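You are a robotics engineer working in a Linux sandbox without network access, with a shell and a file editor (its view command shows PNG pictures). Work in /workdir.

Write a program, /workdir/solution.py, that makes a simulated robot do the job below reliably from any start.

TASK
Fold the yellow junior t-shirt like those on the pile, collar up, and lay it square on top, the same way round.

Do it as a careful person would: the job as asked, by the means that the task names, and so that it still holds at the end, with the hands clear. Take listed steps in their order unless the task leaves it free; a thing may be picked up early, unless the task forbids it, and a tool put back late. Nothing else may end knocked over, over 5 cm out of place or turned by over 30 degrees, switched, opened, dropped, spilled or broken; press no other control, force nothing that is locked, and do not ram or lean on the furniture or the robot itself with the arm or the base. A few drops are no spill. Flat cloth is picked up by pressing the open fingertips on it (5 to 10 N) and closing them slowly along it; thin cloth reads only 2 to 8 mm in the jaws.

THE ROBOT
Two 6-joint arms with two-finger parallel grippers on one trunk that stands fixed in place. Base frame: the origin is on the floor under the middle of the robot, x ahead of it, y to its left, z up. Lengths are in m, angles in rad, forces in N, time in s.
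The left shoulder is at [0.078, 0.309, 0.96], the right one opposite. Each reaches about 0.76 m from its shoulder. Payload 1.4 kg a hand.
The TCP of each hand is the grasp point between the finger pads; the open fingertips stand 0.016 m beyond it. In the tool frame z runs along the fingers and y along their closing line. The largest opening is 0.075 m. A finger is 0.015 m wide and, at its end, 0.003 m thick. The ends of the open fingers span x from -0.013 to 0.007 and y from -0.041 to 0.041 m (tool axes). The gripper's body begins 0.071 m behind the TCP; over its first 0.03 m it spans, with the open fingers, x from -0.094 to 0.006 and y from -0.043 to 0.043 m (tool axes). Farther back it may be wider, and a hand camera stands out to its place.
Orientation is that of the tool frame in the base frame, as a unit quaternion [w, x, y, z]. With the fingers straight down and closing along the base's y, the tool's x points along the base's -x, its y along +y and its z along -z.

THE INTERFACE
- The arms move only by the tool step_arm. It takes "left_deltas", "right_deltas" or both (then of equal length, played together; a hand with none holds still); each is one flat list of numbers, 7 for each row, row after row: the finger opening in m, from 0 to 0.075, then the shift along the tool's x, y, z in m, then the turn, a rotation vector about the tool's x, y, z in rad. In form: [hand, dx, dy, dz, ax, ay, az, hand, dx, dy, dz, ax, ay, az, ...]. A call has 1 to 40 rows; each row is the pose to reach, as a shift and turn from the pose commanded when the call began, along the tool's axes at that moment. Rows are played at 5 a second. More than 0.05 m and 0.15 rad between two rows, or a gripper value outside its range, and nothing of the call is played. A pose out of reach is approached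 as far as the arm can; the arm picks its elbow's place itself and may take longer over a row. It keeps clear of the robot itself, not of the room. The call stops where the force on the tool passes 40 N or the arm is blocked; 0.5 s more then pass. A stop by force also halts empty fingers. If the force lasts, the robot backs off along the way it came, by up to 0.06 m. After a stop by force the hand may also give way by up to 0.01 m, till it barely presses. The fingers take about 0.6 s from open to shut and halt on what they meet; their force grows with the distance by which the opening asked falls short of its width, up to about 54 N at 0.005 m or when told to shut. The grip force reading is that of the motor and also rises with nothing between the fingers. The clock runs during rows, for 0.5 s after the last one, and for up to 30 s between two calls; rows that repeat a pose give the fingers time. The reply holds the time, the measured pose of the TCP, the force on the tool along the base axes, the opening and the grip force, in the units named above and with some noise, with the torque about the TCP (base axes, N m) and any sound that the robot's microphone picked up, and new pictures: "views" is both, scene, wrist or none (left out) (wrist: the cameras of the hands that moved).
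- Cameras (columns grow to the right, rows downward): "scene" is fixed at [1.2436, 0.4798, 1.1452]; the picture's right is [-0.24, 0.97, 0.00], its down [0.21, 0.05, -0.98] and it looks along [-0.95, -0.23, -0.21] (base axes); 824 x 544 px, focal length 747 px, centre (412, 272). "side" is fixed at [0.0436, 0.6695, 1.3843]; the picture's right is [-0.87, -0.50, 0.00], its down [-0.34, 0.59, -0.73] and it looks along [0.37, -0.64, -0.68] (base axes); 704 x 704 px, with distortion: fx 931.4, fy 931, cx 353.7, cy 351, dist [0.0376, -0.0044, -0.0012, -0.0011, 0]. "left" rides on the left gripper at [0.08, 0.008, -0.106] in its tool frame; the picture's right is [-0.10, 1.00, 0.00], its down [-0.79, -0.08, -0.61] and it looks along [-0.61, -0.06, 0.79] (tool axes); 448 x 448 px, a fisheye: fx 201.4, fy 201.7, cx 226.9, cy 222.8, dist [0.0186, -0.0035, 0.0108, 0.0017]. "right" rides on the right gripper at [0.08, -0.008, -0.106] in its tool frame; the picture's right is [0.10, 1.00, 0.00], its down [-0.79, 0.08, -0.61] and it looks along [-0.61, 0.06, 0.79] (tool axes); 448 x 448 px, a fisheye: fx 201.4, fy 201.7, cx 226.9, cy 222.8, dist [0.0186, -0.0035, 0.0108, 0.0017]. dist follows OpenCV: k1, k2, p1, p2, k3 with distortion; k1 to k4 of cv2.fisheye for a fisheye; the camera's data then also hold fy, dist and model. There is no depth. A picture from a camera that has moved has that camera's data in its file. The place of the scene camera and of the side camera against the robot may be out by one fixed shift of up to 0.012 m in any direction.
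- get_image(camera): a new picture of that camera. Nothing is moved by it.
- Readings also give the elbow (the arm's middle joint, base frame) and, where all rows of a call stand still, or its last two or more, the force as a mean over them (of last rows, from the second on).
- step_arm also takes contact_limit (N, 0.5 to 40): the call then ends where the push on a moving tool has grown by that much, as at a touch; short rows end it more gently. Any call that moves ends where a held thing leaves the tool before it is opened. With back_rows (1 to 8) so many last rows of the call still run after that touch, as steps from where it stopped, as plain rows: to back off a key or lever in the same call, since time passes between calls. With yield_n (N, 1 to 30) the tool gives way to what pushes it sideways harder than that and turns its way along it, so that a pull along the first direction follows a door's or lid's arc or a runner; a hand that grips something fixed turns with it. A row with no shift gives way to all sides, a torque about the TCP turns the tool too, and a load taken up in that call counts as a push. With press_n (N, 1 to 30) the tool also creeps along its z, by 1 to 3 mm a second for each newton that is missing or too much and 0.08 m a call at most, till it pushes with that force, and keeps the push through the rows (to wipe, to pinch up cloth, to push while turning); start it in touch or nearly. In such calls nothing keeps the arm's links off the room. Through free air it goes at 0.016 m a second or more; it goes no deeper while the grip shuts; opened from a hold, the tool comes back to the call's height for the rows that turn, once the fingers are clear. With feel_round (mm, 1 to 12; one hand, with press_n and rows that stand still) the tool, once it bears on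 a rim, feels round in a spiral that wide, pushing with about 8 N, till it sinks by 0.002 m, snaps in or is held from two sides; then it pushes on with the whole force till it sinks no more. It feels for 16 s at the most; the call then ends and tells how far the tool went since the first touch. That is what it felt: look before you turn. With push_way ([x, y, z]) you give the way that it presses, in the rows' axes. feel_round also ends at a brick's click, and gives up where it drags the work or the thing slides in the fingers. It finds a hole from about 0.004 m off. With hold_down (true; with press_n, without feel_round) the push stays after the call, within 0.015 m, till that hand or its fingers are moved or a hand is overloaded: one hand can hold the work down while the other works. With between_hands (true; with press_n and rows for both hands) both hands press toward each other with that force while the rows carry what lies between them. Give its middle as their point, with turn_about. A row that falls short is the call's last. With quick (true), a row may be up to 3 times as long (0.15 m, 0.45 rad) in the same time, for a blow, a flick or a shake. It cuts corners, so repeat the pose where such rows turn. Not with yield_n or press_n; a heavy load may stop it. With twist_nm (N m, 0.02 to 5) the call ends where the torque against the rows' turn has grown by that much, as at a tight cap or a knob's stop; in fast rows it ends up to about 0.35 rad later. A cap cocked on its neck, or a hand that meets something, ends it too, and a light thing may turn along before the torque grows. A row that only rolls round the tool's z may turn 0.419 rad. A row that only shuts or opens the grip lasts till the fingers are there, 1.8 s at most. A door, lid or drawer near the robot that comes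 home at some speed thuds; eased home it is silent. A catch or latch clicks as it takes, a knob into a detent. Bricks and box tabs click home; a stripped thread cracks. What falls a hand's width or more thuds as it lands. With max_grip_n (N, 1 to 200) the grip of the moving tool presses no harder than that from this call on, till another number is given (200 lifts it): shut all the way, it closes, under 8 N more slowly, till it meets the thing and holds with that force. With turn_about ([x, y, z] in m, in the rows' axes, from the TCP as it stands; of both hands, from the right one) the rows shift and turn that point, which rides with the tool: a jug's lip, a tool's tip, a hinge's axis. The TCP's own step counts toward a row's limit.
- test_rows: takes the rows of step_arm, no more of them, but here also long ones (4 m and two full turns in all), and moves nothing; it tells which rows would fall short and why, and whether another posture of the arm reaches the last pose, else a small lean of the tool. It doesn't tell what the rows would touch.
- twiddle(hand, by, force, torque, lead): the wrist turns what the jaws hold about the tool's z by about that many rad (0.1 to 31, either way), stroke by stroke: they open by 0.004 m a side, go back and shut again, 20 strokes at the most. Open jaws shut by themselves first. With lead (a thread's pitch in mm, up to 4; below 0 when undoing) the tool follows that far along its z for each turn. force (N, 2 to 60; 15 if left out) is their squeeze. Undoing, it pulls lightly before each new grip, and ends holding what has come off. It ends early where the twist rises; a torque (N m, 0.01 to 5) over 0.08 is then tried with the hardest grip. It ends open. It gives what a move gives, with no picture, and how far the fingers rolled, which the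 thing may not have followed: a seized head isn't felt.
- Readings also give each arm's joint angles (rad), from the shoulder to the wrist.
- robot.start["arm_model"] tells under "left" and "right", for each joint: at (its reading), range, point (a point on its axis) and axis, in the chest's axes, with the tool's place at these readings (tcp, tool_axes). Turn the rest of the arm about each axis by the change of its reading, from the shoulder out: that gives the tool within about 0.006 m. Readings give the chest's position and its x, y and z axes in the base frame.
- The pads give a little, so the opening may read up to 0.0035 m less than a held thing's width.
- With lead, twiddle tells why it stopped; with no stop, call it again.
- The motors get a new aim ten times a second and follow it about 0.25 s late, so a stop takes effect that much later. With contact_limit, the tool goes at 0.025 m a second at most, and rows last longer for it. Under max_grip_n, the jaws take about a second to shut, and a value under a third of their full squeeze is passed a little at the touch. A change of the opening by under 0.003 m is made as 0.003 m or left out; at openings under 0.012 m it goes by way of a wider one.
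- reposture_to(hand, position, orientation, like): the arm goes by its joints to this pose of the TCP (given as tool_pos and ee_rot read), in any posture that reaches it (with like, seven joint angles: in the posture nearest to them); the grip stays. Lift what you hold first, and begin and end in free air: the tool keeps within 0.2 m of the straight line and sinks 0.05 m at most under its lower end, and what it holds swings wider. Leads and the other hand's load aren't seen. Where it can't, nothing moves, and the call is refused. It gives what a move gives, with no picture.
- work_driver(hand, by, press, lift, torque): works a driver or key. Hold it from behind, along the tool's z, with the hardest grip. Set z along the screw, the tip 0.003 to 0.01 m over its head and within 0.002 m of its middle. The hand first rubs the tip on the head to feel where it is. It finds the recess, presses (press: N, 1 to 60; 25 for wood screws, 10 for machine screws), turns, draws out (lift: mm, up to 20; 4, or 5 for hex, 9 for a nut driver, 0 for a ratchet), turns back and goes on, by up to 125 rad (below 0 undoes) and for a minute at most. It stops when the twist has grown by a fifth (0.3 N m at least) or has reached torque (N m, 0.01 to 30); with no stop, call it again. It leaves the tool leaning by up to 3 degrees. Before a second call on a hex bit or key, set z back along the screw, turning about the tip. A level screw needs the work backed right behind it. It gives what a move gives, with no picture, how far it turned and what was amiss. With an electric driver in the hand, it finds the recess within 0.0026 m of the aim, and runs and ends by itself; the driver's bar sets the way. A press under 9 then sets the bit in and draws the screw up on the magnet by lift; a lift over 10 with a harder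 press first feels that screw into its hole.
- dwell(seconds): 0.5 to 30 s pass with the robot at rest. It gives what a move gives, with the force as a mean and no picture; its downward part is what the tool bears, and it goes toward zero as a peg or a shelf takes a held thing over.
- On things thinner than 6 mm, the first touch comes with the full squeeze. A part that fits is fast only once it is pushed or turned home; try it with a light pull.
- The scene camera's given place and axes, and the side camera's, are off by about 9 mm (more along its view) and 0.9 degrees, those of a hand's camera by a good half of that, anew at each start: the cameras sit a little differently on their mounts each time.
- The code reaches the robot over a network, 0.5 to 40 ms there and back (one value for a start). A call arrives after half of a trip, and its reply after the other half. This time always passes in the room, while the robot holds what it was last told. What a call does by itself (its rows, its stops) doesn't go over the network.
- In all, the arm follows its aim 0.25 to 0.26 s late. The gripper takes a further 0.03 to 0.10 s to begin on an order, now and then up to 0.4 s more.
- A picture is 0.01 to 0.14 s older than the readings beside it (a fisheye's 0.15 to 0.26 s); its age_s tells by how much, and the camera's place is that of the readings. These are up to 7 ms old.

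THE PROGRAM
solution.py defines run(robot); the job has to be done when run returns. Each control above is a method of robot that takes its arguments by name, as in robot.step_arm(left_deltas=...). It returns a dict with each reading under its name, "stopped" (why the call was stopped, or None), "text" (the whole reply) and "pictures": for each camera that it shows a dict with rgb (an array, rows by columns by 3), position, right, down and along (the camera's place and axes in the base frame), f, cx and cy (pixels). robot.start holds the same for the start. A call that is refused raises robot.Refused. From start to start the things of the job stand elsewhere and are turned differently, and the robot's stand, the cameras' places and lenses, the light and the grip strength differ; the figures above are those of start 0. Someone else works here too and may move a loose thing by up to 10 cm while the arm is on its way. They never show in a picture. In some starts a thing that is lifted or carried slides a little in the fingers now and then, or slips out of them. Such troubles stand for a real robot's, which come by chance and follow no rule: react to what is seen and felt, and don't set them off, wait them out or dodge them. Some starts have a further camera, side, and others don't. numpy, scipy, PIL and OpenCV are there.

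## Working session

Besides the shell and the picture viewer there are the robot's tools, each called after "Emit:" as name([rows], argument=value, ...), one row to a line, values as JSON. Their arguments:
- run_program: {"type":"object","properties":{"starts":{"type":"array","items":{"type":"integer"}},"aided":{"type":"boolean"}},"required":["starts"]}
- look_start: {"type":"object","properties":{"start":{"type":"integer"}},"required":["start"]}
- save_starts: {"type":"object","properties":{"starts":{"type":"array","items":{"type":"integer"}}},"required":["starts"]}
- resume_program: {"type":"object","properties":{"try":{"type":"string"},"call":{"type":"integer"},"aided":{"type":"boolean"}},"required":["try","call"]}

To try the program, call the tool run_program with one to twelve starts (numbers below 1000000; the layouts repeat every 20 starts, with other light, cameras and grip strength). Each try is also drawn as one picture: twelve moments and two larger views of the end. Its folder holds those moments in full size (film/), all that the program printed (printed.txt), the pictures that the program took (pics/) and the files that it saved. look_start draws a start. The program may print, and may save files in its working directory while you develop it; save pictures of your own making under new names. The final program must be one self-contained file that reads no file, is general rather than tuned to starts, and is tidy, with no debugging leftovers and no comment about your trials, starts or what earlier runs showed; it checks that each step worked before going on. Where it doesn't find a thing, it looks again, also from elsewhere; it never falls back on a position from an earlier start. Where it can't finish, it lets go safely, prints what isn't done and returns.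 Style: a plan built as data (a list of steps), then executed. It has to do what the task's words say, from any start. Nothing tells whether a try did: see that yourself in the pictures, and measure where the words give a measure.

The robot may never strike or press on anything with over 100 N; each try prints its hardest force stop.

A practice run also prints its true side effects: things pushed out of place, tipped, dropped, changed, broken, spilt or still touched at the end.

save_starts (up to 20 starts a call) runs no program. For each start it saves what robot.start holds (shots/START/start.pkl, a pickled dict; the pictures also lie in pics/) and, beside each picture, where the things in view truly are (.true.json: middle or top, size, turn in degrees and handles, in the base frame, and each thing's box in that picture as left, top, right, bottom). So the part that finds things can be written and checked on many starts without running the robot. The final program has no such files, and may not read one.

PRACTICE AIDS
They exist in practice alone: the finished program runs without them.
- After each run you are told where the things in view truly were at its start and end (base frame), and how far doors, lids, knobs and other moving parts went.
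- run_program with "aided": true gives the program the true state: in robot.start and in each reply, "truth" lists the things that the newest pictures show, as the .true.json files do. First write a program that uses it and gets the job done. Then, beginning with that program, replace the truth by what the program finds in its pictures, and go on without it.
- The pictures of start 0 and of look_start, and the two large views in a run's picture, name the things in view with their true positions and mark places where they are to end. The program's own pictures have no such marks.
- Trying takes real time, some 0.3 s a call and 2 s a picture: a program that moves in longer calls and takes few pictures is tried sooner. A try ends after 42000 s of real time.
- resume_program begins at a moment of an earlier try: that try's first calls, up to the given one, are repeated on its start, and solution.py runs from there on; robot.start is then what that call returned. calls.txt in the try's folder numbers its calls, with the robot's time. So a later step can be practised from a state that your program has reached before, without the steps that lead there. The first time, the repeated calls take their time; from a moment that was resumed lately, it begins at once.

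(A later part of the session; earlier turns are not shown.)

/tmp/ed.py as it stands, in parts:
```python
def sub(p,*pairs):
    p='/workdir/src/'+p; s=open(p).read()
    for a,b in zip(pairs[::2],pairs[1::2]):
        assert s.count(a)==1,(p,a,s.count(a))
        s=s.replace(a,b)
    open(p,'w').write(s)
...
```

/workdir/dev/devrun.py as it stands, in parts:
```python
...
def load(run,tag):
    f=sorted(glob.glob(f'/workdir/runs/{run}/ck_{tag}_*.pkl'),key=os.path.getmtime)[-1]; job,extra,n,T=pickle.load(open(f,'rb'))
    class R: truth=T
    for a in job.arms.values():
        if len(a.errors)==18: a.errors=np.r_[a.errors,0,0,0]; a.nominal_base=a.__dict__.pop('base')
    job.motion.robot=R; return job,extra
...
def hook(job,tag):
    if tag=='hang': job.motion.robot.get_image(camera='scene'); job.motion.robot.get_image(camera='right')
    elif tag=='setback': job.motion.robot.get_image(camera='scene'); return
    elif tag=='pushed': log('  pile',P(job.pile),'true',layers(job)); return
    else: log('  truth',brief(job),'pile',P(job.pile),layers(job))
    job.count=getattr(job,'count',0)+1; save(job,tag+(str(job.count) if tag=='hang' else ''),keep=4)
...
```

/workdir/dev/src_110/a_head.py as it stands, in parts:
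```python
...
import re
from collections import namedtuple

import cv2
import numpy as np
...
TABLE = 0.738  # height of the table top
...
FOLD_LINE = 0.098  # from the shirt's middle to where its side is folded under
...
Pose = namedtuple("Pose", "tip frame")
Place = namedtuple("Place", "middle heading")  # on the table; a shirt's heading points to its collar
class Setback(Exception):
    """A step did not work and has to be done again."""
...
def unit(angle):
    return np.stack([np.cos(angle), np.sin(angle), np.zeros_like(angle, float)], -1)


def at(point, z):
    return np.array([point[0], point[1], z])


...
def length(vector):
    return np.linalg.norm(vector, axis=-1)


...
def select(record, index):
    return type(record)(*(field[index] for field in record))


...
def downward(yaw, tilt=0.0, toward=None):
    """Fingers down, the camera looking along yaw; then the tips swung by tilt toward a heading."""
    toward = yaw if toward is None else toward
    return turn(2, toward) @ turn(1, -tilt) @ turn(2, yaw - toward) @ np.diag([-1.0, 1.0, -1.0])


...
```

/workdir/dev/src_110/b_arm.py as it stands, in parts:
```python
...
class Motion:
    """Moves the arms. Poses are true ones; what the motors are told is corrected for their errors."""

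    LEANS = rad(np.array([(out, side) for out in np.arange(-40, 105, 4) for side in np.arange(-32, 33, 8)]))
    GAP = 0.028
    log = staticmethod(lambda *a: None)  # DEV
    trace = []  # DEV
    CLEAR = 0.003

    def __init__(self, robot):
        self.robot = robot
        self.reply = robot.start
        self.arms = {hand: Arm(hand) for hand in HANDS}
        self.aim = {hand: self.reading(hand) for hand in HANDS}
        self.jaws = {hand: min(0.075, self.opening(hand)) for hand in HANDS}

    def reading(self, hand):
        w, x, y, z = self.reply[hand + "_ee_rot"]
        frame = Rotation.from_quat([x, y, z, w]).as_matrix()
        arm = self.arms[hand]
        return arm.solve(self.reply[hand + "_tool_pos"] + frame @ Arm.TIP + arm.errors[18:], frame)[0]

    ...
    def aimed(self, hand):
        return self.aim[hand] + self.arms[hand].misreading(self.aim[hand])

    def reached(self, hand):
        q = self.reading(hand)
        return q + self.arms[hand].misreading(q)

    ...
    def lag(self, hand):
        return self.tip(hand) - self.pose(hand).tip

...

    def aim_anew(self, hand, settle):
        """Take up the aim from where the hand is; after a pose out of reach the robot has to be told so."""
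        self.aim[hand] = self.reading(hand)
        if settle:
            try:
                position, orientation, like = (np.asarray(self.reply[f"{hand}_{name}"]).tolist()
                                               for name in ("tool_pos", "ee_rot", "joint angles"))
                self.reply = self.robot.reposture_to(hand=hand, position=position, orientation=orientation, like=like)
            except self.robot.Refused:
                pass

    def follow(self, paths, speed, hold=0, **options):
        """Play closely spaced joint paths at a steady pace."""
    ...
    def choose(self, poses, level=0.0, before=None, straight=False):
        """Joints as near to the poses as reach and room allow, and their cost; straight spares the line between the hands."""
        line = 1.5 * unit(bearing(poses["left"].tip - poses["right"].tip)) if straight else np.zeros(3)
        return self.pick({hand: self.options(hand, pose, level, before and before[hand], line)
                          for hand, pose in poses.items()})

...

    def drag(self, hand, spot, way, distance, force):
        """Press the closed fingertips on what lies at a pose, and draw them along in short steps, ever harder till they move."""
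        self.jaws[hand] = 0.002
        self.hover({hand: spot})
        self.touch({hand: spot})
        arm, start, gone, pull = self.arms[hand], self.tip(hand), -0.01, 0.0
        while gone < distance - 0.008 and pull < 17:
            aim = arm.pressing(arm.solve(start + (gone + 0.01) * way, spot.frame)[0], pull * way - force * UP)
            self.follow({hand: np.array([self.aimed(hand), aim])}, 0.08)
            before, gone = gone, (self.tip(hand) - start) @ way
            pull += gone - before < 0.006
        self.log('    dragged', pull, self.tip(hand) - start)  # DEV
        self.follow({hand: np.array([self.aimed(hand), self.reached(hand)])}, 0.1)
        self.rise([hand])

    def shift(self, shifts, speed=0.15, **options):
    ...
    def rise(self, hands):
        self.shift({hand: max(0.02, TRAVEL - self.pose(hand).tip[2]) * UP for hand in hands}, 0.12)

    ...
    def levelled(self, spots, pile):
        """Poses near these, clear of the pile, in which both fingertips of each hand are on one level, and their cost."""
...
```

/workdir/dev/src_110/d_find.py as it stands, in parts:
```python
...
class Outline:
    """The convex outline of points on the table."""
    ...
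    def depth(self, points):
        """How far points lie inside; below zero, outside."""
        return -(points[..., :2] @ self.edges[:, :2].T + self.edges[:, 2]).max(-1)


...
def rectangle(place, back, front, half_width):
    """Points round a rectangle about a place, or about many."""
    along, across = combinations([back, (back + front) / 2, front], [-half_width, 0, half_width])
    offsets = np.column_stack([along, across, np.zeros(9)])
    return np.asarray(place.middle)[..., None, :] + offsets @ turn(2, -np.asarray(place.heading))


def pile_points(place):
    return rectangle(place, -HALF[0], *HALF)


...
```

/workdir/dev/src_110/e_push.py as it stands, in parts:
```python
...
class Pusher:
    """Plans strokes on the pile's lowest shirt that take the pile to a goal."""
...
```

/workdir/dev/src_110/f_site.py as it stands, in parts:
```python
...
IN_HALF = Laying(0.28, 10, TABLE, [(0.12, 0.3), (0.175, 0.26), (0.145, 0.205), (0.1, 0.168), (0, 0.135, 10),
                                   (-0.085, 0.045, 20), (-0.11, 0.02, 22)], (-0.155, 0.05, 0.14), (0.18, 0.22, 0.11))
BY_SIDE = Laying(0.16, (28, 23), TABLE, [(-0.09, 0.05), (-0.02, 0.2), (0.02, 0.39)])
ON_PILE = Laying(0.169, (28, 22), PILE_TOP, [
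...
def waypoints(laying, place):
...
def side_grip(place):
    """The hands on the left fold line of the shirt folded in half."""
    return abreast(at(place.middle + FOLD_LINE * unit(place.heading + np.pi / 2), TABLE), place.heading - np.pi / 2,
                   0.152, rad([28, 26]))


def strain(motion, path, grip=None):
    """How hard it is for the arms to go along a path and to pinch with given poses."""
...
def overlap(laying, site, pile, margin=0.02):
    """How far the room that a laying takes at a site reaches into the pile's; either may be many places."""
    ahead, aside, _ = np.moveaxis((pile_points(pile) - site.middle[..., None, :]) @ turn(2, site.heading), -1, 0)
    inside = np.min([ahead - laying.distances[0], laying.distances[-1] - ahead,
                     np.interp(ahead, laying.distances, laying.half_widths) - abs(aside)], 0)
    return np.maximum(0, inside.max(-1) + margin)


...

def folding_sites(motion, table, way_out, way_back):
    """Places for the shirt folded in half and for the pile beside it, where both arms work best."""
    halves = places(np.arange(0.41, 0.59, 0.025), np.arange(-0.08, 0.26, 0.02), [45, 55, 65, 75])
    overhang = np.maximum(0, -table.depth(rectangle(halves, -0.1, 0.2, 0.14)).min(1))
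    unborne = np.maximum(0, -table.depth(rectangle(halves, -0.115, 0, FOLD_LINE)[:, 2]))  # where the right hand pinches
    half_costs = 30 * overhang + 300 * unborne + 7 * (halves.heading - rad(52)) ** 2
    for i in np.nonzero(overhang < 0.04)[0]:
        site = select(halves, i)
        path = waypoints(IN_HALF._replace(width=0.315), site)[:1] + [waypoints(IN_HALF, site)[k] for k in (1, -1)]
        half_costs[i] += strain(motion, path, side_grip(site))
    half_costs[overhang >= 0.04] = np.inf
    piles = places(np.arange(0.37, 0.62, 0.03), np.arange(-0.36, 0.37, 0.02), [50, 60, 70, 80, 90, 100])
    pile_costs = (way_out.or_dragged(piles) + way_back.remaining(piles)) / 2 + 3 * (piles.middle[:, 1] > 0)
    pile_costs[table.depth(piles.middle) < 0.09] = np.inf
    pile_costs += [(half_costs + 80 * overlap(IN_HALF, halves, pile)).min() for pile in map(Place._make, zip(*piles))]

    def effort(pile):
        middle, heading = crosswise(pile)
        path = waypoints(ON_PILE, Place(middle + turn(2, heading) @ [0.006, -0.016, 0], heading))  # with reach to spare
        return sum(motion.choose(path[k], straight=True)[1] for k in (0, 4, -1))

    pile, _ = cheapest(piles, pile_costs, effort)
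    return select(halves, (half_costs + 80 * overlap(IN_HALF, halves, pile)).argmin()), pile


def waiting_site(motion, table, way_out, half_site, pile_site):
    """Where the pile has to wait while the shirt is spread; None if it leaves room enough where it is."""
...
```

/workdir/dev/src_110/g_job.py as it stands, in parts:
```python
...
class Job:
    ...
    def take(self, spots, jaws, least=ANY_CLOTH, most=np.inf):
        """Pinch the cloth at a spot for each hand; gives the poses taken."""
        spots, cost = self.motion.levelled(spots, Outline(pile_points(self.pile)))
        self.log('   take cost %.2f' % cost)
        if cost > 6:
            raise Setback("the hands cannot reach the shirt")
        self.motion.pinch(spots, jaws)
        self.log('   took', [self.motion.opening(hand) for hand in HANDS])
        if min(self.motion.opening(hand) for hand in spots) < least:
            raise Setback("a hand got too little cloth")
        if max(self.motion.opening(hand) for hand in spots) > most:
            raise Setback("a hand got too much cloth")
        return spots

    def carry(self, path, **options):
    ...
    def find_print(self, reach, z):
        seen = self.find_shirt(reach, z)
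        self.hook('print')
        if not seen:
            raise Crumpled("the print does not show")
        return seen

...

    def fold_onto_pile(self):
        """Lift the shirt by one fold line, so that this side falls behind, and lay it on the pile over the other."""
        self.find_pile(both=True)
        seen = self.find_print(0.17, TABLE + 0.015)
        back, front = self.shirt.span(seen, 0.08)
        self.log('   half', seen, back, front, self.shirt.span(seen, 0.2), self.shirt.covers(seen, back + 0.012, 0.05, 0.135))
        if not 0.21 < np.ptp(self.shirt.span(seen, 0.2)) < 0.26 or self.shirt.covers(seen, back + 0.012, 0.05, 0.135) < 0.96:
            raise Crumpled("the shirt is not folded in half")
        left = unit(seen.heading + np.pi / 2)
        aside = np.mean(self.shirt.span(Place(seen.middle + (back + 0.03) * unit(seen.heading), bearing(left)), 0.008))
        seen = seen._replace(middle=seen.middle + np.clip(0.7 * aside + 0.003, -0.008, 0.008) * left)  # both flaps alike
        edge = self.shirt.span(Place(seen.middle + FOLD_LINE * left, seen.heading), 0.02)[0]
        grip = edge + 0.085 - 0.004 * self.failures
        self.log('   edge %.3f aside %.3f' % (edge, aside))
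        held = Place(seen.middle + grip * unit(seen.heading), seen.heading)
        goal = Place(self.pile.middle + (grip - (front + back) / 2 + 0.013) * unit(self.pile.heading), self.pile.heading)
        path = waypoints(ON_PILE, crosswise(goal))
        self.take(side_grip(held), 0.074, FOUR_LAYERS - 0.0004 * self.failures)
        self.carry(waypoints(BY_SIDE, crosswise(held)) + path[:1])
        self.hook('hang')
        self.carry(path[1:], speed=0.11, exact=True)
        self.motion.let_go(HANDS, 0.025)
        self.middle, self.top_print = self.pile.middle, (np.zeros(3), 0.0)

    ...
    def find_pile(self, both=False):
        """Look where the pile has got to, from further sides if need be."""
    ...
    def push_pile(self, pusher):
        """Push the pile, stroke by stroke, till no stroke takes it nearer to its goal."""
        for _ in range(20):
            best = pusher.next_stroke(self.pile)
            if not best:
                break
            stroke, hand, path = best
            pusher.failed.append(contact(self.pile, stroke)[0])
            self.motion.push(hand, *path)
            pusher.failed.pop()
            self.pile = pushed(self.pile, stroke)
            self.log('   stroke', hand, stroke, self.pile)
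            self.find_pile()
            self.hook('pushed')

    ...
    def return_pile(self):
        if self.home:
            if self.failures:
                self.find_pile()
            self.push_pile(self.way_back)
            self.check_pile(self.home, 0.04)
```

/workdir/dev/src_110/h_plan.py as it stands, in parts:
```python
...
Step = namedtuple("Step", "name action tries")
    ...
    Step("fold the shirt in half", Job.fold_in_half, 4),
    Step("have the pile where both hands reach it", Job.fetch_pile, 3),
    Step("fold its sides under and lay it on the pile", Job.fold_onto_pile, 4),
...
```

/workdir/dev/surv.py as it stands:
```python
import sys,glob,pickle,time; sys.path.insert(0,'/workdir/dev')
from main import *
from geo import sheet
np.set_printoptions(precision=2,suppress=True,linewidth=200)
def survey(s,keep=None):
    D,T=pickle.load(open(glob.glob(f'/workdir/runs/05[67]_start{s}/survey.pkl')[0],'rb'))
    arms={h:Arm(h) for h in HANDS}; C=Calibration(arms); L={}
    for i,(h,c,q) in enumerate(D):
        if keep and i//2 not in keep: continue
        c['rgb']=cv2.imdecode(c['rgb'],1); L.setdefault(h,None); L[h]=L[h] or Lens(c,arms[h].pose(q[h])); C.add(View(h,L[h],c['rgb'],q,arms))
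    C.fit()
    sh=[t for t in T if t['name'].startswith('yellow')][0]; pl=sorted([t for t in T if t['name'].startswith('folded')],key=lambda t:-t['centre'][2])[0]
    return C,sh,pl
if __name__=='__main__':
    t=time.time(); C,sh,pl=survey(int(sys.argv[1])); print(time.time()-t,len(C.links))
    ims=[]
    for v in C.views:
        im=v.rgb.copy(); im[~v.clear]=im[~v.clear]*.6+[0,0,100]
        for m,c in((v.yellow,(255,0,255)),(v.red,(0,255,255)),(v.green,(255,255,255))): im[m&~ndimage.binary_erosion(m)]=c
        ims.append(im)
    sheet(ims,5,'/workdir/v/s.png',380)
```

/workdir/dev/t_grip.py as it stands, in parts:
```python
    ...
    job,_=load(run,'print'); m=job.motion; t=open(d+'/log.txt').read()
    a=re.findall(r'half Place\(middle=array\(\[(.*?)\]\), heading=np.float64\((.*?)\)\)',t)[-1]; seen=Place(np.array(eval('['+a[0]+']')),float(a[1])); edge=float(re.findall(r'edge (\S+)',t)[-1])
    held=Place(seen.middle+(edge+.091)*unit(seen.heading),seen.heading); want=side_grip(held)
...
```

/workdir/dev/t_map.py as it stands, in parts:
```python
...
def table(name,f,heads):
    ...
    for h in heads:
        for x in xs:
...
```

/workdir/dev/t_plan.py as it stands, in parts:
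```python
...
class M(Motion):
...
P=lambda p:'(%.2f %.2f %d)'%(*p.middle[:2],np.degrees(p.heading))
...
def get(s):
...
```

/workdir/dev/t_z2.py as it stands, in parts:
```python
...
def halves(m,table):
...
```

```bash
cd /workdir/runs; for d in 109_start284 095_start106; do echo == $d; grep -a -n -B16 -A14 "SETBACK" $d/log.txt | sed 's/Place(middle=array//g; s/heading=np.float64//g; s/np.float64//g' | cut -c1-250 | grep -v -E "^\d*-? *$"| grep -E "flat|take|took|SETB|step_arm|CK" | head -30; done; grep -a -h "sites" 10[789]_start2{44,46,64,66,84,58,78}/log.txt 2>/dev/null | sed 's/Place(middle=array//g; s/heading=np.float64//g; s/np.float64//g' | cut -c1-200
```

```text
== 109_start284
164-  [122] step_arm t=256.3 real=4 rows=17 stop=None l:[0.357, 0.414, 0.983] F[2, 0, 1] g0.0146 r:[0.548, -0.113, 0.947] F[-4, -2, 0] g0.0155
167-  [123] step_arm t=261.3 real=5 rows=22 stop=None l:[0.452, 0.299, 0.937] F[-4, 0, -1] g0.0146 r:[0.363, 0.111, 1.068] F[2, 2, 0] g0.0155
168-  [124] step_arm t=266.2 real=5 rows=21 stop=None l:[0.4, 0.324, 1.059] F[2, -1, 2] g0.0146 r:[0.469, 0.151, 0.997] F[-4, -6, -2] g0.0155
170-== CK print call 124 t=266.2
171-   flat ([0.555, 0.254, 0.   ]), (-0.2724653958494555)) [-0.155  0.163] 1.0 0.129752
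172-   take cost 0.05
173-  [125] step_arm t=269.6 real=2 rows=9 stop=None l:[0.471, 0.42, 0.909] F[-2, -1, -1] g0.0316 r:[0.396, 0.146, 0.912] F[-3, -7, -2] g0.0325
174-  [126] step_arm t=271.6 real=1 rows=7 stop=None l:[0.48, 0.423, 0.794] F[0, -1, 1] g0.0316 r:[0.397, 0.152, 0.793] F[-5, -6, 0] g0.0325
175-  [127] step_arm t=272.9 real=11 rows=4 stop=None l:[0.48, 0.423, 0.759] F[-1, 0, 2] g0.0316 r:[0.397, 0.155, 0.767] F[3, 5, 6] g0.0325
176-  [128] step_arm t=273.7 real=16 rows=1 stop=None l:[0.48, 0.422, 0.758] F[-5, -1, 7] g0.0319
177-  [129] step_arm t=276.6 real=60 rows=8 stop=None l:[0.476, 0.421, 0.758] F[1, 0, 10] g0.0022 r:[0.391, 0.154, 0.764] F[-1, -2, 10] g0.0
178-   took [0.0022, 0.0]
179:>> SETBACK Setback('a hand got too little cloth')
180-  [131] step_arm t=278.0 real=27 rows=3 stop=None l:[0.479, 0.423, 0.758] F[1, 0, 10] g0.0301 r:[0.399, 0.154, 0.765] F[0, -1, 10] g0.0298
181-  [132] step_arm t=279.1 real=25 rows=3 stop=None l:[0.454, 0.422, 0.77] F[-1, 0, -2] g0.0301 r:[0.378, 0.126, 0.766] F[2, 0, 1] g0.0301
182-  [133] step_arm t=281.1 real=18 rows=7 stop=None l:[0.455, 0.422, 0.907] F[0, 0, -2] g0.0301 r:[0.37, 0.114, 0.907] F[4, 5, 1] g0.0301
183-  [134] step_arm t=281.8 real=1 rows=1 stop=None l:[0.455, 0.422, 0.934] F[7, 1, 1] g0.0301 r:[0.37, 0.114, 0.928] F[-4, -6, -3] g0.0301
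185-  [135] step_arm t=285.8 real=4 rows=17 stop=None l:[0.457, 0.298, 0.931] F[4, 0, 1] g0.0152 r:[0.361, 0.114, 1.068] F[4, 4, 2] g0.0155
186-  [136] step_arm t=290.7 real=4 rows=21 stop=None l:[0.402, 0.324, 1.061] F[4, 0, 2] g0.0152 r:[0.47, 0.152, 0.999] F[-2, -3, -1] g0.0155
188-== CK print call 136 t=290.7
189-   flat ([0.531, 0.238, 0.   ]), (-0.30456632812529405)) [-0.15   0.178] 1.0 0.127724
190-   take cost 0.00
191-  [137] step_arm t=294.4 real=3 rows=10 stop=None l:[0.451, 0.402, 0.908] F[1, 0, 0] g0.0322 r:[0.366, 0.122, 0.912] F[-4, -9, -2] g0.0316
192-  [138] step_arm t=296.3 real=2 rows=7 stop=None l:[0.46, 0.406, 0.793] F[-2, -1, 0] g0.0322 r:[0.367, 0.129, 0.791] F[-5, -7, 0] g0.0316
193-  [139] step_arm t=297.6 real=10 rows=4 stop=None l:[0.463, 0.404, 0.758] F[-1, 0, 5] g0.0322 r:[0.367, 0.13, 0.764] F[-2, -3, 6] g0.0316
== 095_start106
196-  [149] step_arm t=288.5 real=3 rows=17 stop=None l:[0.359, 0.415, 0.972] F[2, 0, 0] g0.0154 r:[0.577, -0.13, 0.942] F[-6, -3, -1] g0.0147
199-  [150] step_arm t=293.6 real=4 rows=22 stop=None l:[0.455, 0.284, 0.935] F[-5, 1, -1] g0.0154 r:[0.373, 0.088, 1.059] F[4, 3, 2] g0.0147
200-  [151] step_arm t=298.6 real=4 rows=21 stop=None l:[0.404, 0.307, 1.062] F[3, 0, 1] g0.0154 r:[0.48, 0.131, 0.988] F[-4, -6, -2] g0.0147
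202-== CK print call 151 t=298.6
203-   flat ([0.554, 0.247, 0.   ]), (-0.29120768769699173)) [-0.154  0.164] 1.0 0.13461199999999998
204-   take cost 0.06
205-  [152] step_arm t=302.2 real=2 rows=9 stop=None l:[0.474, 0.414, 0.907] F[-4, -2, -1] g0.0323 r:[0.397, 0.136, 0.907] F[0, -3, 0] g0.0317
206-  [153] step_arm t=304.1 real=1 rows=7 stop=None l:[0.478, 0.415, 0.791] F[0, 1, 2] g0.0323 r:[0.396, 0.139, 0.783] F[2, 2, 0] g0.0317
207-  [154] step_arm t=305.3 real=5 rows=3 stop=None l:[0.479, 0.414, 0.758] F[0, 0, 4] g0.0326 r:[0.399, 0.144, 0.764] F[-4, -5, 2] g0.0317
208-  [155] step_arm t=306.1 real=8 rows=1 stop=None l:[0.479, 0.414, 0.758] F[-2, 0, 6] g0.0326
209-  [156] step_arm t=309.0 real=39 rows=8 stop=None l:[0.478, 0.414, 0.758] F[-1, 0, 11] g0.0035 r:[0.395, 0.145, 0.76] F[-4, -5, 9] g0.0
210-   took [0.0035, 0.0]
211:>> SETBACK Setback('a hand got too little cloth')
212-  [158] step_arm t=310.4 real=17 rows=3 stop=None l:[0.478, 0.414, 0.758] F[0, 0, 10] g0.0301 r:[0.4, 0.145, 0.762] F[-1, -2, 9] g0.0298
213-  [159] step_arm t=311.6 real=14 rows=3 stop=None l:[0.458, 0.414, 0.771] F[-2, -1, -1] g0.0304 r:[0.38, 0.116, 0.764] F[6, 8, 0] g0.0301
214-  [160] step_arm t=313.5 real=8 rows=7 stop=None l:[0.46, 0.416, 0.904] F[4, 1, -1] g0.0304 r:[0.374, 0.104, 0.904] F[1, 0, -1] g0.0301
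215-  [161] step_arm t=314.4 real=1 rows=1 stop=None l:[0.462, 0.416, 0.93] F[6, 2, 2] g0.0304 r:[0.374, 0.104, 0.928] F[-2, -3, -1] g0.0301
217-  [162] step_arm t=318.3 real=4 rows=17 stop=None l:[0.458, 0.284, 0.928] F[3, 0, 1] g0.0154 r:[0.367, 0.093, 1.058] F[2, 2, 1] g0.015
218-  [163] step_arm t=323.3 real=4 rows=21 stop=None l:[0.404, 0.31, 1.061] F[3, 0, 2] g0.0154 r:[0.48, 0.133, 0.99] F[-4, -6, -2] g0.015
220-== CK print call 163 t=323.3
221-   flat ([0.534, 0.229, 0.   ]), (-0.30635617454291153)) [-0.153  0.175] 1.0 0.135848
222-   take cost 0.01
223-  [164] step_arm t=326.9 real=2 rows=9 stop=None l:[0.458, 0.397, 0.905] F[1, -1, 0] g0.0323 r:[0.374, 0.113, 0.908] F[2, 1, 1] g0.032
224-  [165] step_arm t=328.8 real=1 rows=7 stop=None l:[0.462, 0.4, 0.792] F[-1, 0, 1] g0.0323 r:[0.371, 0.113, 0.778] F[2, 2, -2] g0.032
225-  [166] step_arm t=330.2 real=6 rows=4 stop=None l:[0.463, 0.398, 0.758] F[0, 0, 6] g0.0323 r:[0.374, 0.12, 0.766] F[-3, -2, 0] g0.032
   sites ([0.405, 0.16 , 0.   ]), (1.1344640137963142)) ([ 0.58, -0.16,  0.  ]), (1.7453292519943295)) None
   sites ([0.44, 0.13, 0.  ]), (0.9599310885968813)) ([ 0.58, -0.16,  0.  ]), (1.7453292519943295)) None
   sites ([0.405, 0.16 , 0.   ]), (1.1344640137963142)) ([ 0.58, -0.14,  0.  ]), (1.7453292519943295)) None
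   sites ([0.385, 0.16 , 0.   ]), (1.3089969389957472)) ([ 0.58, -0.14,  0.  ]), (1.7453292519943295)) None
   sites ([0.44, 0.13, 0.  ]), (0.9599310885968813)) ([ 0.58, -0.16,  0.  ]), (1.7453292519943295)) None
   sites ([0.385, 0.16 , 0.   ]), (1.3089969389957472)) ([ 0.58, -0.14,  0.  ]), (1.7453292519943295)) None
   sites ([0.385, 0.16 , 0.   ]), (1.3089969389957472)) ([ 0.58, -0.14,  0.  ]), (1.7453292519943295)) None
   sites ([0.405, 0.16 , 0.   ]), (1.1344640137963142)) ([ 0.58, -0.16,  0.  ]), (1.7453292519943295)) None
   sites ([0.44, 0.13, 0.  ]), (0.9599310885968813)) ([ 0.58, -0.2 ,  0.  ]), (1.7453292519943295)) None
   sites ([0.41, 0.14, 0.  ]), (1.1344640137963142)) ([ 0.58, -0.18,  0.  ]), (1.7453292519943295)) Nonegrep: warning: stray \ before d
grep: warning: stray \ before d
```

```bash
cd /workdir/runs; grep -a -h "stop=" 0[789]*/log.txt 1*/log.txt | grep -a -v "stop=None" | sed 's/.*stop=//' | cut -c1-260 | sort | uniq -c | sort -rn | head -20; grep -a -A12 "arm was blocked" 095_start110/log.txt | cut -c1-200 | head -30; cat ../dev/spy.py
```

```text
      1 stopped in row 8 (right hand): the force on the tool passed its limit at 46 N (the readings are from after the stop); the commanded pose is now the measured one r:[0.334, -0.25, 0.763] F[-8, 3, 6] g0.0016
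      1 stopped in row 7 (right hand): the force on the tool passed its limit at 43 N (the readings are from after the stop); the commanded pose is now the measured one r:[0.327, -0.246, 0.764] F[0, 2, 0] g0.0018
      1 stopped in row 6 (right hand): the force on the tool passed its limit at 40 N (the readings are from after the stop); the commanded pose is now the measured one r:[0.369, -0.494, 0.742] F[1, 0, -1] g0.0034
      1 stopped in row 6 (right hand): the force on the tool passed its limit at 40 N (the readings are from after the stop); the commanded pose is now the measured one r:[0.353, -0.533, 0.743] F[1, 0, 1] g0.002
      1 stopped in row 5 (right hand): the force on the tool passed its limit at 40 N (the readings are from after the stop); the commanded pose is now the measured one r:[0.335, -0.193, 0.761] F[0, 2, 0] g0.0054
      1 stopped in row 4 (left hand): the arm was blocked (hand on something outside); the commanded pose is now the measured one l:[0.314, -0.308, 0.783] F[0, 1, 0] g0.0019
      1 stopped in row 2 (left hand): the arm was blocked (hand on something outside); the commanded pose is now the measured one l:[0.552, 0.061, 0.774] F[0, 0, 1] g0.0013 r:[0.691, -0.117, 0.773] F[0, -1, 0] g0.0014
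      1 stopped in row 19 (right hand): the held thing left the tool; the commanded pose is now the measured one l:[0.452, 0.223, 1.033] F[1, 0, 1] g0.003 r:[0.667, 0.047, 1.067] F[1, 0, 1] g0.0
      1 stopped in row 11 (right hand): the force on the tool passed its limit at 57 N (the readings are from after the stop); the commanded pose is now the measured one r:[0.321, -0.351, 0.755] F[-1, 0, 0] g0.002
      1 stopped in row 11 (right hand): the force on the tool passed its limit at 57 N (the readings are from after the stop); the commanded pose is now the measured one r:[0.32, -0.351, 0.755] F[1, 1, -4] g0.002
      1 stopped in row 11 (right hand): the force on the tool passed its limit at 54 N (the readings are from after the stop); the commanded pose is now the measured one r:[0.32, -0.352, 0.755] F[-2, 0, 2] g0.0018
      1 stopped in row 11 (right hand): the force on the tool passed its limit at 51 N (the readings are from after the stop); the commanded pose is now the measured one r:[0.248, -0.31, 0.814] F[-11, -3, 41] g0.03
      1 stopped in row 11 (right hand): the force on the tool passed its limit at 40 N (the readings are from after the stop); the commanded pose is now the measured one r:[0.32, -0.248, 0.751] F[0, 1, -1] g0.0013
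      1 stopped in row 11 (right hand): the force on the tool passed its limit at 40 N (the readings are from after the stop); the commanded pose is now the measured one r:[0.32, -0.246, 0.751] F[-1, 0, -2] g0.0013
      1 stopped in row 11 (left hand): the force on the tool passed its limit at 245 N (the readings are from after the stop); the commanded pose is now the measured one l:[0.536, -0.094, 0.766] F[1, -3, 0] g0.075
      1 stopped in row 11 (left hand): the force on the tool passed its limit at 144 N (the readings are from after the stop); the commanded pose is now the measured one l:[0.537, -0.094, 0.767] F[3, -2, 1] g0.075
      1 stopped in row 11 (left hand): the force on the tool passed its limit at 137 N (the readings are from after the stop); the commanded pose is now the measured one l:[0.534, -0.092, 0.765] F[-2, 2, 1] g0.0751
      1 stopped in row 11 (left hand): the force on the tool passed its limit at 134 N (the readings are from after the stop); the commanded pose is now the measured one l:[0.52, -0.091, 0.765] F[2, -3, 3] g0.075
      1 stopped in row 10 (left hand): the force on the tool passed its limit at 90 N (the readings are from after the stop); the commanded pose is now the measured one l:[0.547, -0.096, 0.767] F[1, 0, 1] g0.075
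      1 stopped in row 1 (right hand): the force on the tool passed its limit at 44 N (the readings are from after the stop); the commanded pose is now the measured one r:[0.403, -0.309, 0.817] F[0, 0, 8] g0.0752
  [57] step_arm t=153.6 real=2 rows=4 stop=stopped in row 4 (left hand): the arm was blocked (hand on something outside); the commanded pose is now the measured one l:[0.314, -0.308, 0.783] F[0, 1, 0]
>> SETBACK Setback('a move ended early (stopped in row 4 (left hand): the arm was blocked (hand on something outside); the commanded pose is now the measured one)')
  [59] step_arm t=155.5 real=1 rows=7 stop=None l:[0.312, -0.3, 0.923] F[1, 0, -3] g0.0019 r:[0.355, -0.426, 0.993] F[-1, 0, -2] g0.0163
>> fetch_pile
  [60] step_arm t=159.5 real=3 rows=17 stop=None l:[0.551, 0.202, 1.082] F[4, -1, 2] g0.0152 r:[0.358, -0.044, 1.023] F[1, 1, 0] g0.0163
  [61] step_arm t=162.8 real=3 rows=13 stop=None l:[0.366, 0.146, 1.095] F[3, 0, 2] g0.0152 r:[0.436, -0.04, 1.063] F[-3, -4, -3] g0.0163
  [62] step_arm t=176.9 real=9 rows=27 stop=None l:[0.383, 0.426, 0.988] F[-3, -2, -1] g0.0152 r:[0.437, -0.388, 0.938] F[0, 0, 1] g0.0163
  [63] step_arm t=178.9 real=1 rows=7 stop=None l:[0.383, 0.426, 0.988] F[-3, -2, -1] g0.0152 r:[0.552, -0.44, 0.904] F[-9, 6, -2] g0.0015
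  [64] step_arm t=180.9 real=1 rows=7 stop=None r:[0.554, -0.443, 0.804] F[-5, 4, 1] g0.0015
  [65] step_arm t=182.0 real=1 rows=3 stop=None r:[0.552, -0.442, 0.766] F[-6, 4, 2] g0.0015
  [66] step_arm t=182.7 real=0 rows=1 stop=None r:[0.552, -0.442, 0.76] F[-1, 2, 0] g0.0015
    sink 0.0056
  [67] step_arm t=183.4 real=0 rows=1 stop=None r:[0.554, -0.443, 0.756] F[2, -2, 1] g0.0015
    sink 0.0039
"""dev only: robot proxy that logs calls and keeps pictures"""
import time,pickle,zlib,numpy as np
def log(*a):
    with open('log.txt','a') as f: print(*a,file=f)
class Spy:
    def __init__(s,robot): s.r=robot; s.start=robot.start; s.Refused=robot.Refused; s.m=None; s.n=0; s.truth=robot.start.get('truth')
    def __getattr__(s,name):
        f=getattr(s.r,name)
        def call(**kw):
            t=time.time(); o=f(**kw); s.n+=1
            if o.get('truth'): s.truth=o['truth']
            if 'clock' in o and name!='test_rows':
                rows=max([len(v)//7 for k,v in kw.items() if k.endswith('_deltas')]+[0])
                log(f"  [{s.n}] {name} t={o['clock']} real={time.time()-t:.0f} rows={rows} stop={o.get('stopped')}",
                  *[f"{h[0]}:{np.round(o[h+'_tool_pos'],3).tolist()} F{np.round(o.get(h+'_mean force',o[h+'_force'])).astype(int).tolist()} g{o[h+'_opening']}" for h in('left','right') if h+'_deltas' in kw or kw.get('hand')==h])
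                for l in o['text'].split('\n'):
                    if any(k in l for k in('out of reach','short','sound','thud')): log('     !',l[:300])
            return o
        return call
```

```bash
cd /workdir/runs; grep -a -h "     !" */log.txt | sed 's/[0-9][0-9.]*/N/g' | cut -c1-260 | sort | uniq -c | sort -rn | head -20; cd 110_start320; ls pics | tail -32 | tr '\n' ' '; python3 - <<'E'
import json,glob,numpy as np
for f in sorted(glob.glob('pics/*.json'))[-44:]:
    c=json.load(open(f)); print(f[5:-5],np.round(c['position'],3),np.round(c['along'],2),np.round(c['right'],2))
E
```

```text
     29      ! right hand out of reach, approached as far as the arm can: row N (row N: the arm can't take that pose from this posture; short by N m and N rad)
     25      ! left hand out of reach, approached as far as the arm can: row N (row N: joint N at its end (N is at the shoulder); short by N m and N rad)
     18      ! stops so far: N, the hardest at N N
     17      ! left hand out of reach, approached as far as the arm can: row N (row N: the arm would meet the robot's body; short by N m and N rad)
      9      ! stops so far: N
      9      ! right hand out of reach, approached as far as the arm can: row N (row N: the arm would meet the robot's body; short by N m and N rad)
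      7      ! left hand out of reach, approached as far as the arm can: row N (row N: the arm would meet the other arm; short by N m and N rad)
      6      ! left hand out of reach, approached as far as the arm can: row N (row N: the arm can't take that pose from this posture; short by N m and N rad)
      5      ! right hand out of reach, approached as far as the arm can: row N (row N: the arm would meet the other arm; short by N m and N rad)
      4      ! right hand out of reach, approached as far as the arm can: row N (row N: joint N at its end (N is at the shoulder); short by N m and N rad)
      3      ! the left forearm leant on something, up to N N
      2      ! stopped in row N (right hand): the force on the tool passed its limit at N N (the readings are from after the stop); the commanded pose is now the measured one
      2      ! left hand out of reach, approached as far as the arm can: row N (row N: the arm is stretched; short by N m and N rad)
      1      ! stopped in row N (left hand): the held thing left the tool; the commanded pose is now the measured one
      1      ! stopped in row N (left hand): the arm was blocked (arm near the other arm); the commanded pose is now the measured one
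      1      ! right hand out of reach, approached as far as the arm can: row N (row N: the arm is stretched; short by N m and N rad)
690_left.json 690_left.png 690_right.json 690_right.png 691_left.json 691_left.png 691_right.json 691_right.png 692_left.json 692_left.png 692_right.json 692_right.png 693_left.json 693_left.png 693_right.json 693_right.png 695_left.json 695_left.png 695_right.json 695_right.png 696_left.json 696_left.png 696_right.json 696_right.png 697_left.json 697_left.png 697_right.json 697_right.png 698_left.json 698_left.png 698_right.json 698_right.png 655_left [0.356 0.376 0.965] [ 0.73 -0.3  -0.62] [ 0.13  0.94 -0.3 ]
655_right [ 0.27  -0.446  1.11 ] [ 0.67 -0.08 -0.74] [-0.02  0.99 -0.13]
656_left [0.464 0.481 0.922] [ 0.59 -0.62 -0.52] [0.8  0.53 0.27]
656_right [ 0.27  -0.446  1.11 ] [ 0.67 -0.08 -0.74] [-0.02  0.99 -0.13]
658_left [0.46  0.361 0.965] [ 0.12  0.39 -0.91] [-0.87 -0.41 -0.29]
658_right [ 0.268 -0.445  1.111] [ 0.66 -0.08 -0.74] [-0.03  0.99 -0.12]
660_left [0.493 0.32  0.993] [ 0.31  0.34 -0.89] [-0.89 -0.23 -0.4 ]
660_right [ 0.268 -0.445  1.111] [ 0.66 -0.08 -0.74] [-0.03  0.99 -0.12]
661_left [0.357 0.376 0.964] [ 0.73 -0.29 -0.62] [ 0.12  0.95 -0.3 ]
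661_right [ 0.268 -0.445  1.111] [ 0.66 -0.08 -0.74] [-0.03  0.99 -0.13]
662_left [0.463 0.482 0.923] [ 0.58 -0.62 -0.52] [0.8  0.53 0.26]
662_right [ 0.268 -0.445  1.111] [ 0.66 -0.08 -0.74] [-0.03  0.99 -0.13]
664_left [0.461 0.361 0.966] [ 0.12  0.39 -0.91] [-0.86 -0.41 -0.29]
664_right [ 0.268 -0.445  1.113] [ 0.67 -0.08 -0.74] [-0.03  0.99 -0.13]
665_left [0.492 0.32  0.993] [ 0.32  0.34 -0.89] [-0.89 -0.23 -0.4 ]
665_right [ 0.268 -0.445  1.113] [ 0.67 -0.08 -0.74] [-0.03  0.99 -0.13]
666_left [0.358 0.378 0.965] [ 0.73 -0.3  -0.61] [ 0.13  0.94 -0.31]
666_right [ 0.268 -0.445  1.112] [ 0.67 -0.08 -0.74] [-0.03  0.99 -0.13]
667_left [0.464 0.481 0.922] [ 0.58 -0.62 -0.52] [0.8  0.53 0.26]
667_right [ 0.268 -0.445  1.112] [ 0.67 -0.08 -0.74] [-0.03  0.99 -0.13]
684_left [0.414 0.398 0.951] [-0.26  0.19 -0.95] [-0.94 -0.27  0.21]
684_right [ 0.267 -0.445  1.111] [ 0.66 -0.08 -0.74] [-0.03  0.99 -0.13]
685_left [0.493 0.337 0.975] [ 0.27  0.34 -0.9 ] [-0.89 -0.25 -0.37]
685_right [ 0.267 -0.445  1.111] [ 0.67 -0.08 -0.74] [-0.03  0.99 -0.13]
686_left [0.359 0.392 0.964] [ 0.5   0.25 -0.83] [-0.8   0.52 -0.32]
686_right [ 0.267 -0.445  1.111] [ 0.67 -0.08 -0.74] [-0.03  0.99 -0.13]
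688_left [0.462 0.496 0.91 ] [ 0.59 -0.61 -0.53] [0.79 0.56 0.24]
688_right [ 0.267 -0.445  1.111] [ 0.67 -0.08 -0.74] [-0.03  0.99 -0.13]
690_left [0.416 0.398 0.955] [-0.24  0.21 -0.95] [-0.94 -0.27  0.18]
690_right [ 0.267 -0.445  1.111] [ 0.67 -0.08 -0.74] [-0.03  0.99 -0.13]
691_left [0.494 0.337 0.975] [ 0.27  0.34 -0.9 ] [-0.9  -0.25 -0.37]
691_right [ 0.267 -0.445  1.111] [ 0.67 -0.08 -0.74] [-0.03  0.99 -0.13]
692_left [0.36  0.394 0.962] [ 0.49  0.25 -0.83] [-0.8   0.51 -0.32]
692_right [ 0.267 -0.445  1.111] [ 0.67 -0.08 -0.74] [-0.03  0.99 -0.13]
693_left [0.462 0.497 0.909] [ 0.59 -0.61 -0.53] [0.8  0.55 0.24]
693_right [ 0.267 -0.445  1.111] [ 0.67 -0.08 -0.74] [-0.03  0.99 -0.13]
695_left [0.417 0.398 0.957] [-0.24  0.21 -0.95] [-0.94 -0.27  0.18]
695_right [ 0.267 -0.445  1.112] [ 0.67 -0.08 -0.74] [-0.02  0.99 -0.13]
696_left [0.495 0.339 0.975] [ 0.27  0.34 -0.9 ] [-0.9  -0.25 -0.36]
696_right [ 0.267 -0.445  1.112] [ 0.67 -0.08 -0.74] [-0.02  0.99 -0.13]
697_left [0.359 0.392 0.964] [ 0.49  0.25 -0.83] [-0.8   0.52 -0.31]
697_right [ 0.267 -0.445  1.112] [ 0.67 -0.08 -0.74] [-0.02  0.99 -0.13]
698_left [0.461 0.497 0.91 ] [ 0.59 -0.61 -0.54] [0.8  0.55 0.24]
698_right [ 0.267 -0.445  1.112] [ 0.67 -0.08 -0.74] [-0.02  0.99 -0.13]
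```

```bash
cd /workdir/dev; cat ed.py; cat > /tmp/e1.py <<'E'
from ed import *
sub('b_arm.py','''        stopped, short = self.reply["stopped"], re.search(r"out of reach.*?row (\\d+)", self.reply["text"])
        for hand, (aim, opening) in ends.items():
            self.aim[hand], self.jaws[hand] = aim, opening
            if stopped or short:
                self.aim_anew(hand, settle=not stopped)
        if stopped or (short and not tries):
            raise Setback(f"a move ended early ({stopped or 'out of reach'})")
''','''        stopped, short = self.reply["stopped"], re.search(r"out of reach.*?row (\\d+)", self.reply["text"])
        for hand, (aim, opening) in ends.items():
            self.aim[hand], self.jaws[hand] = aim, opening
        astray = max(length(self.lag(hand)) for hand in rows) > self.ASTRAY
        self.lags.append(max(length(self.lag(hand)) for hand in rows))  # DEV
        if stopped or short or astray:
            for hand in rows:
                self.aim_anew(hand)
            if stopped or not (short and tries):
                raise Setback(f"a move ended early ({stopped or 'the hand fell short'})")
''',
'''    def aim_anew(self, hand, settle):
        """Take up the aim from where the hand is; after a pose out of reach the robot has to be told so."""
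        self.aim[hand] = self.reading(hand)
        if settle:
            try:
                position, orientation, like = (np.asarray(self.reply[f"{hand}_{name}"]).tolist()
                                               for name in ("tool_pos", "ee_rot", "joint angles"))
                self.reply = self.robot.reposture_to(hand=hand, position=position, orientation=orientation, like=like)
            except self.robot.Refused:
                pass
''','''    def aim_anew(self, hand):
        """Take up the aim from where the hand is, and tell the robot so."""
        self.aim[hand] = self.reading(hand)
        position, orientation, like = (np.asarray(self.reply[f"{hand}_{name}"]).tolist()
                                       for name in ("tool_pos", "ee_rot", "joint angles"))
        with suppress(self.robot.Refused):
            self.reply = self.robot.reposture_to(hand=hand, position=position, orientation=orientation, like=like)
''',
'''    GAP = 0.028
''','''    GAP = 0.028  # kept between the arms
    CLEAR = 0.003  # kept between a pushing fingertip and the table
    ASTRAY = 0.09  # a hand that ends farther than this from its aim has not followed it
    lags = []  # DEV
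''','''    CLEAR = 0.003

''','''
''',
'''    def drag(self, hand, spot, way, distance, force):
        """Press the closed fingertips on what lies at a pose, and draw them along in short steps, ever harder till they move."""
        self.jaws[hand] = 0.002
''','''    def drag(self, hand, spot, way, distance, force, jaws=0.002):
        """Press the fingertips on what lies at a pose, and draw them along in short steps, ever harder till they move."""
        self.jaws[hand] = jaws
''',
'''        self.follow({hand: np.array([self.aimed(hand), self.reached(hand)])}, 0.1)
        self.rise([hand])
''','''        self.ease([hand])
        self.rise([hand])

    def ease(self, hands, **options):
        """Stop pressing, and stay where the fingertips are."""
        self.follow({hand: np.array([self.aimed(hand), self.reached(hand)]) for hand in hands}, 0.1, **options)
''')
sub('a_head.py','from collections import namedtuple\n','from collections import namedtuple\nfrom contextlib import suppress\n')
sub('g_job.py','''        if min(self.motion.opening(hand) for hand in spots) < least:
            raise Setback("a hand got too little cloth")
        if max(self.motion.opening(hand) for hand in spots) > most:
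            raise Setback("a hand got too much cloth")
        return spots
''','''        if not all(least <= self.motion.opening(hand) <= most for hand in spots):
            self.hook('missed')
            self.motion.ease(spots)
            raise Setback("a hand got too little cloth or too much")
        return spots
''',
'''    def fold_onto_pile(self):''','''    def draw_onto_table(self):
        """Where the fold had to be laid over the table's edge, press on the shirt and draw it on, collar first."""
        if not unborne(self.table, self.half_site):
            return
        for _ in range(3):
            middle, heading = seen = self.find_print(0.17, TABLE + 0.015)
            self.log('   unborne', seen, unborne(self.table, seen))
            if unborne(self.table, seen) < 0.004:
                return
            spot = Pose(at(middle + 0.035 * unit(heading), TABLE), downward(heading))
            spots, _ = self.motion.levelled({"left": spot}, Outline(pile_points(self.pile)))
            self.motion.drag("left", spots["left"], unit(heading), unborne(self.table, seen) + DRAWN_ON, 5.0, jaws=0.074)
        raise Setback("the fold hangs over the table's edge")

    def fold_onto_pile(self):''',
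'''            if self.failures:
                self.find_pile()
''','''            self.find_pile()
''')
sub('h_plan.py','''    Step("have the pile''','''    Step("have all of it on the table", Job.draw_onto_table, 2),
    Step("have the pile''')
sub('f_site.py','''def folding_sites(''','''def unborne(table, site):
    """How far the shirt folded in half, but for its sides, lies out over the table's edge."""
    return np.maximum(0, -table.depth(rectangle(site, -0.118, 0, FOLD_LINE)).min(-1))


def folding_sites(''',
'''    unborne = np.maximum(0, -table.depth(rectangle(halves, -0.115, 0, FOLD_LINE)[:, 2]))  # where the right hand pinches
    half_costs = 30 * overhang + 300 * unborne + 7 * (halves.heading - rad(52)) ** 2
''','''    shifts = unborne(table, halves) + DRAWN_ON * (unborne(table, halves) > 0)
    drawn = halves._replace(middle=halves.middle + shifts[:, None] * unit(halves.heading))
    half_costs = 30 * overhang + 120 * shifts + 7 * (halves.heading - rad(52)) ** 2
''',
'strain(motion, path, side_grip(site))','strain(motion, path, side_grip(select(drawn, i)))',
'''    pile_costs += [(half_costs + 80 * overlap(IN_HALF, halves, pile)).min()''','''    pile_costs += [(half_costs + 80 * overlap(IN_HALF, drawn, pile)).min()''',
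'''(half_costs + 80 * overlap(IN_HALF, halves, pile)).argmin()''','''(half_costs + 80 * overlap(IN_HALF, drawn, pile)).argmin()''',
'''BY_SIDE = ''','''DRAWN_ON = 0.014  # how far from the table's edge a fold is drawn that was laid over it
BY_SIDE = ''')
E
PYTHONPATH=. python3 /tmp/e1.py && python3 build.py; cat t_w4.py
```

```text
def sub(p,*pairs):
    p='/workdir/src/'+p; s=open(p).read()
    for a,b in zip(pairs[::2],pairs[1::2]):
        assert s.count(a)==1,(p,a,s.count(a))
        s=s.replace(a,b)
    open(p,'w').write(s)
def between(p,a,b,new):
    p='/workdir/src/'+p; s=open(p).read(); assert s.count(a)==1,(a,s.count(a)); i=s.index(a); j=s.index(b,i+1) if b else len(s)
    open(p,'w').write(s[:i]+new+s[j:])
from t_plan import *
for n in map(int,sys.argv[1:]):
    arms,T,pile,sh=get(n); m=M(arms)
    pu=Pusher(arms,T,pile,Pusher.LADEN); po=Pusher(arms,T,pile,Pusher.BARE,outward=True); A,B=folding_sites(m,T,po,pu)
    path=waypoints(ON_PILE,crosswise(Place(B.middle-.013*unit(B.heading),B.heading))); o=[]
    for k in (0,3,4,8):
        q,c=m.choose(path[k],straight=True); o.append('%d: %.1f '%(k,c)+' '.join('%s%.0f/%.3f'%(h[0],np.degrees(np.arcsin(arms[h].pose(q[h]).frame[:,2]@unit(B.heading-np.pi/2))),arms[h].solve(*arms[h].pose(q[h]))[1]) for h in HANDS))
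    print(n,P(pile),'A',P(A),'B',P(B),'out %.1f back %.1f'%(po.or_dragged(select(B,None))[0],pu.remaining(select(B,None))[0]),' | '.join(o),flush=True)
```

```bash
cd /workdir/dev; cat > t_w5.py <<'E'
from t_plan import *
for n in map(int,sys.argv[1:]):
    arms,T,pile,sh=get(n); m=M(arms)
    pu=Pusher(arms,T,pile,Pusher.LADEN); po=Pusher(arms,T,pile,Pusher.BARE,outward=True); A,B=folding_sites(m,T,po,pu); W=waiting_site(m,T,po,A,B)
    u=unborne(T,A); D=Place(A.middle+(u+DRAWN_ON)*(u>0)*unit(A.heading),A.heading)
    print(n,P(pile),'A',P(A),'unborne %.3f'%u,'margin %.3f'%T.depth(rectangle(A,-.118,0,FOLD_LINE)).min(),'B',P(B),'W',W and P(W),'ov %.3f'%overlap(IN_HALF,D,B,0),[round(m.choose(p)[1],1) for p in waypoints(IN_HALF._replace(width=.3),A)[:2]],flush=True)
E
nproc; ls /tmp/tab*.pkl | wc -l; (for k in "0 4 8 12 16" "1 5 9 13 17" "2 6 10 14 18" "3 7 11 15 19"; do OMP_NUM_THREADS=1 python3 t_w5.py $k & done; wait) 2>&1 | sed 's/np.float64//g' | sort -n
```

```text
2
20
0 (0.54 0.17 55) A (0.56 -0.02 45) unborne 0.048 margin -0.048 B (0.40 0.32 100) W (0.36 0.66 29) ov 0.000 [(1.7), (3.3)]
1 (0.47 -0.47 7) A (0.46 0.08 55) unborne 0.000 margin 0.142 B (0.43 -0.26 80) W None ov 0.000 [(1.3), (1.8)]
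2 (0.44 -0.32 -24) A (0.54 0.02 55) unborne 0.000 margin 0.184 B (0.40 -0.28 80) W None ov 0.000 [(1.7), (4.3)]
3 (0.51 -0.53 -12) A (0.49 0.06 55) unborne 0.000 margin 0.023 B (0.43 -0.26 70) W None ov 0.000 [(1.4), (2.4)]
4 (0.69 -0.09 50) A (0.41 0.16 65) unborne 0.000 margin 0.051 B (0.58 -0.16 100) W None ov 0.000 [(1.4), (3.2)]
5 (0.47 -0.35 12) A (0.51 0.04 55) unborne 0.000 margin 0.100 B (0.40 -0.28 80) W None ov 0.000 [(1.5), (2.6)]
6 (0.69 0.01 31) A (0.41 0.16 65) unborne 0.000 margin 0.042 B (0.58 -0.16 100) W None ov 0.000 [(1.6), (5.1)]
7 (0.56 -0.33 -13) A (0.49 0.04 55) unborne 0.000 margin 0.030 B (0.43 -0.28 70) W None ov 0.000 [(1.3), (1.8)]
8 (0.55 -0.47 -25) A (0.49 0.08 55) unborne 0.000 margin 0.029 B (0.43 -0.24 70) W None ov 0.000 [(1.4), (2.0)]
9 (0.39 -0.27 13) A (0.51 0.02 55) unborne 0.000 margin 0.189 B (0.40 -0.30 80) W None ov 0.000 [(1.3), (2.0)]
10 (0.43 -0.31 -2) A (0.49 0.04 55) unborne 0.000 margin 0.121 B (0.43 -0.28 70) W None ov 0.000 [(1.2), (1.8)]
11 (0.54 -0.44 31) A (0.49 0.08 55) unborne 0.000 margin 0.084 B (0.43 -0.24 70) W None ov 0.000 [(1.3), (1.8)]
12 (0.48 -0.48 4) A (0.49 0.04 55) unborne 0.000 margin 0.080 B (0.43 -0.28 70) W None ov 0.000 [(1.3), (1.8)]
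13 (0.50 -0.15 -14) A (0.49 0.06 55) unborne 0.000 margin 0.023 B (0.43 -0.26 70) W None ov 0.000 [(1.4), (2.4)]
14 (0.29 -0.42 13) A (0.49 0.06 55) unborne 0.000 margin 0.166 B (0.40 -0.28 80) W None ov 0.000 [(1.4), (2.1)]
15 (0.39 -0.39 32) A (0.51 0.04 55) unborne 0.000 margin 0.156 B (0.40 -0.28 90) W None ov 0.000 [(1.6), (3.3)]
16 (0.48 -0.34 -4) A (0.49 0.06 55) unborne 0.000 margin 0.167 B (0.43 -0.26 70) W None ov 0.000 [(1.3), (1.8)]
17 (0.47 -0.22 14) A (0.51 0.04 55) unborne 0.000 margin 0.190 B (0.40 -0.28 90) W None ov 0.000 [(1.4), (2.7)]
18 (0.64 -0.13 71) A (0.41 0.14 65) unborne 0.000 margin 0.069 B (0.58 -0.18 100) W None ov 0.000 [(1.3), (1.9)]
19 (0.45 -0.47 -28) A (0.49 0.06 55) unborne 0.000 margin 0.076 B (0.43 -0.26 70) W None ov 0.000 [(1.4), (2.0)]
```

```bash
cd /workdir/dev; for w in 170 220 300; do sed -i "s/overhang + [0-9]* \* shifts/overhang + $w * shifts/" ../src/f_site.py; python3 build.py; python3 t_w5.py 0 | sed 's/np.float64//g'; python3 t_w4.py 0; done
```

```text
0 (0.54 0.17 55) A (0.41 0.22 45) unborne 0.000 margin 0.007 B (0.61 -0.04 100) W (0.36 0.66 29) ov 0.022 [(1.4), (4.2)]
0 (0.54 0.17 55) A (0.41 0.22 45) B (0.61 -0.04 100) out 2.1 back 3.9 0: 0.0 l41/0.030 r41/0.022 | 3: 0.0 l43/0.041 r45/0.028 | 4: 0.2 l45/0.019 r63/0.012 | 8: 0.0 l46/0.188 r49/0.229
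0 (0.54 0.17 55) A (0.41 0.22 45) unborne 0.000 margin 0.007 B (0.61 -0.04 100) W (0.36 0.66 29) ov 0.022 [(1.4), (4.2)]
0 (0.54 0.17 55) A (0.41 0.22 45) B (0.61 -0.04 100) out 2.1 back 3.9 0: 0.0 l41/0.030 r41/0.022 | 3: 0.0 l43/0.041 r45/0.028 | 4: 0.2 l45/0.019 r63/0.012 | 8: 0.0 l46/0.188 r49/0.229
0 (0.54 0.17 55) A (0.41 0.22 45) unborne 0.000 margin 0.007 B (0.61 -0.04 100) W (0.36 0.66 29) ov 0.022 [(1.4), (4.2)]
0 (0.54 0.17 55) A (0.41 0.22 45) B (0.61 -0.04 100) out 2.1 back 3.9 0: 0.0 l41/0.030 r41/0.022 | 3: 0.0 l43/0.041 r45/0.028 | 4: 0.2 l45/0.019 r63/0.012 | 8: 0.0 l46/0.188 r49/0.229
```

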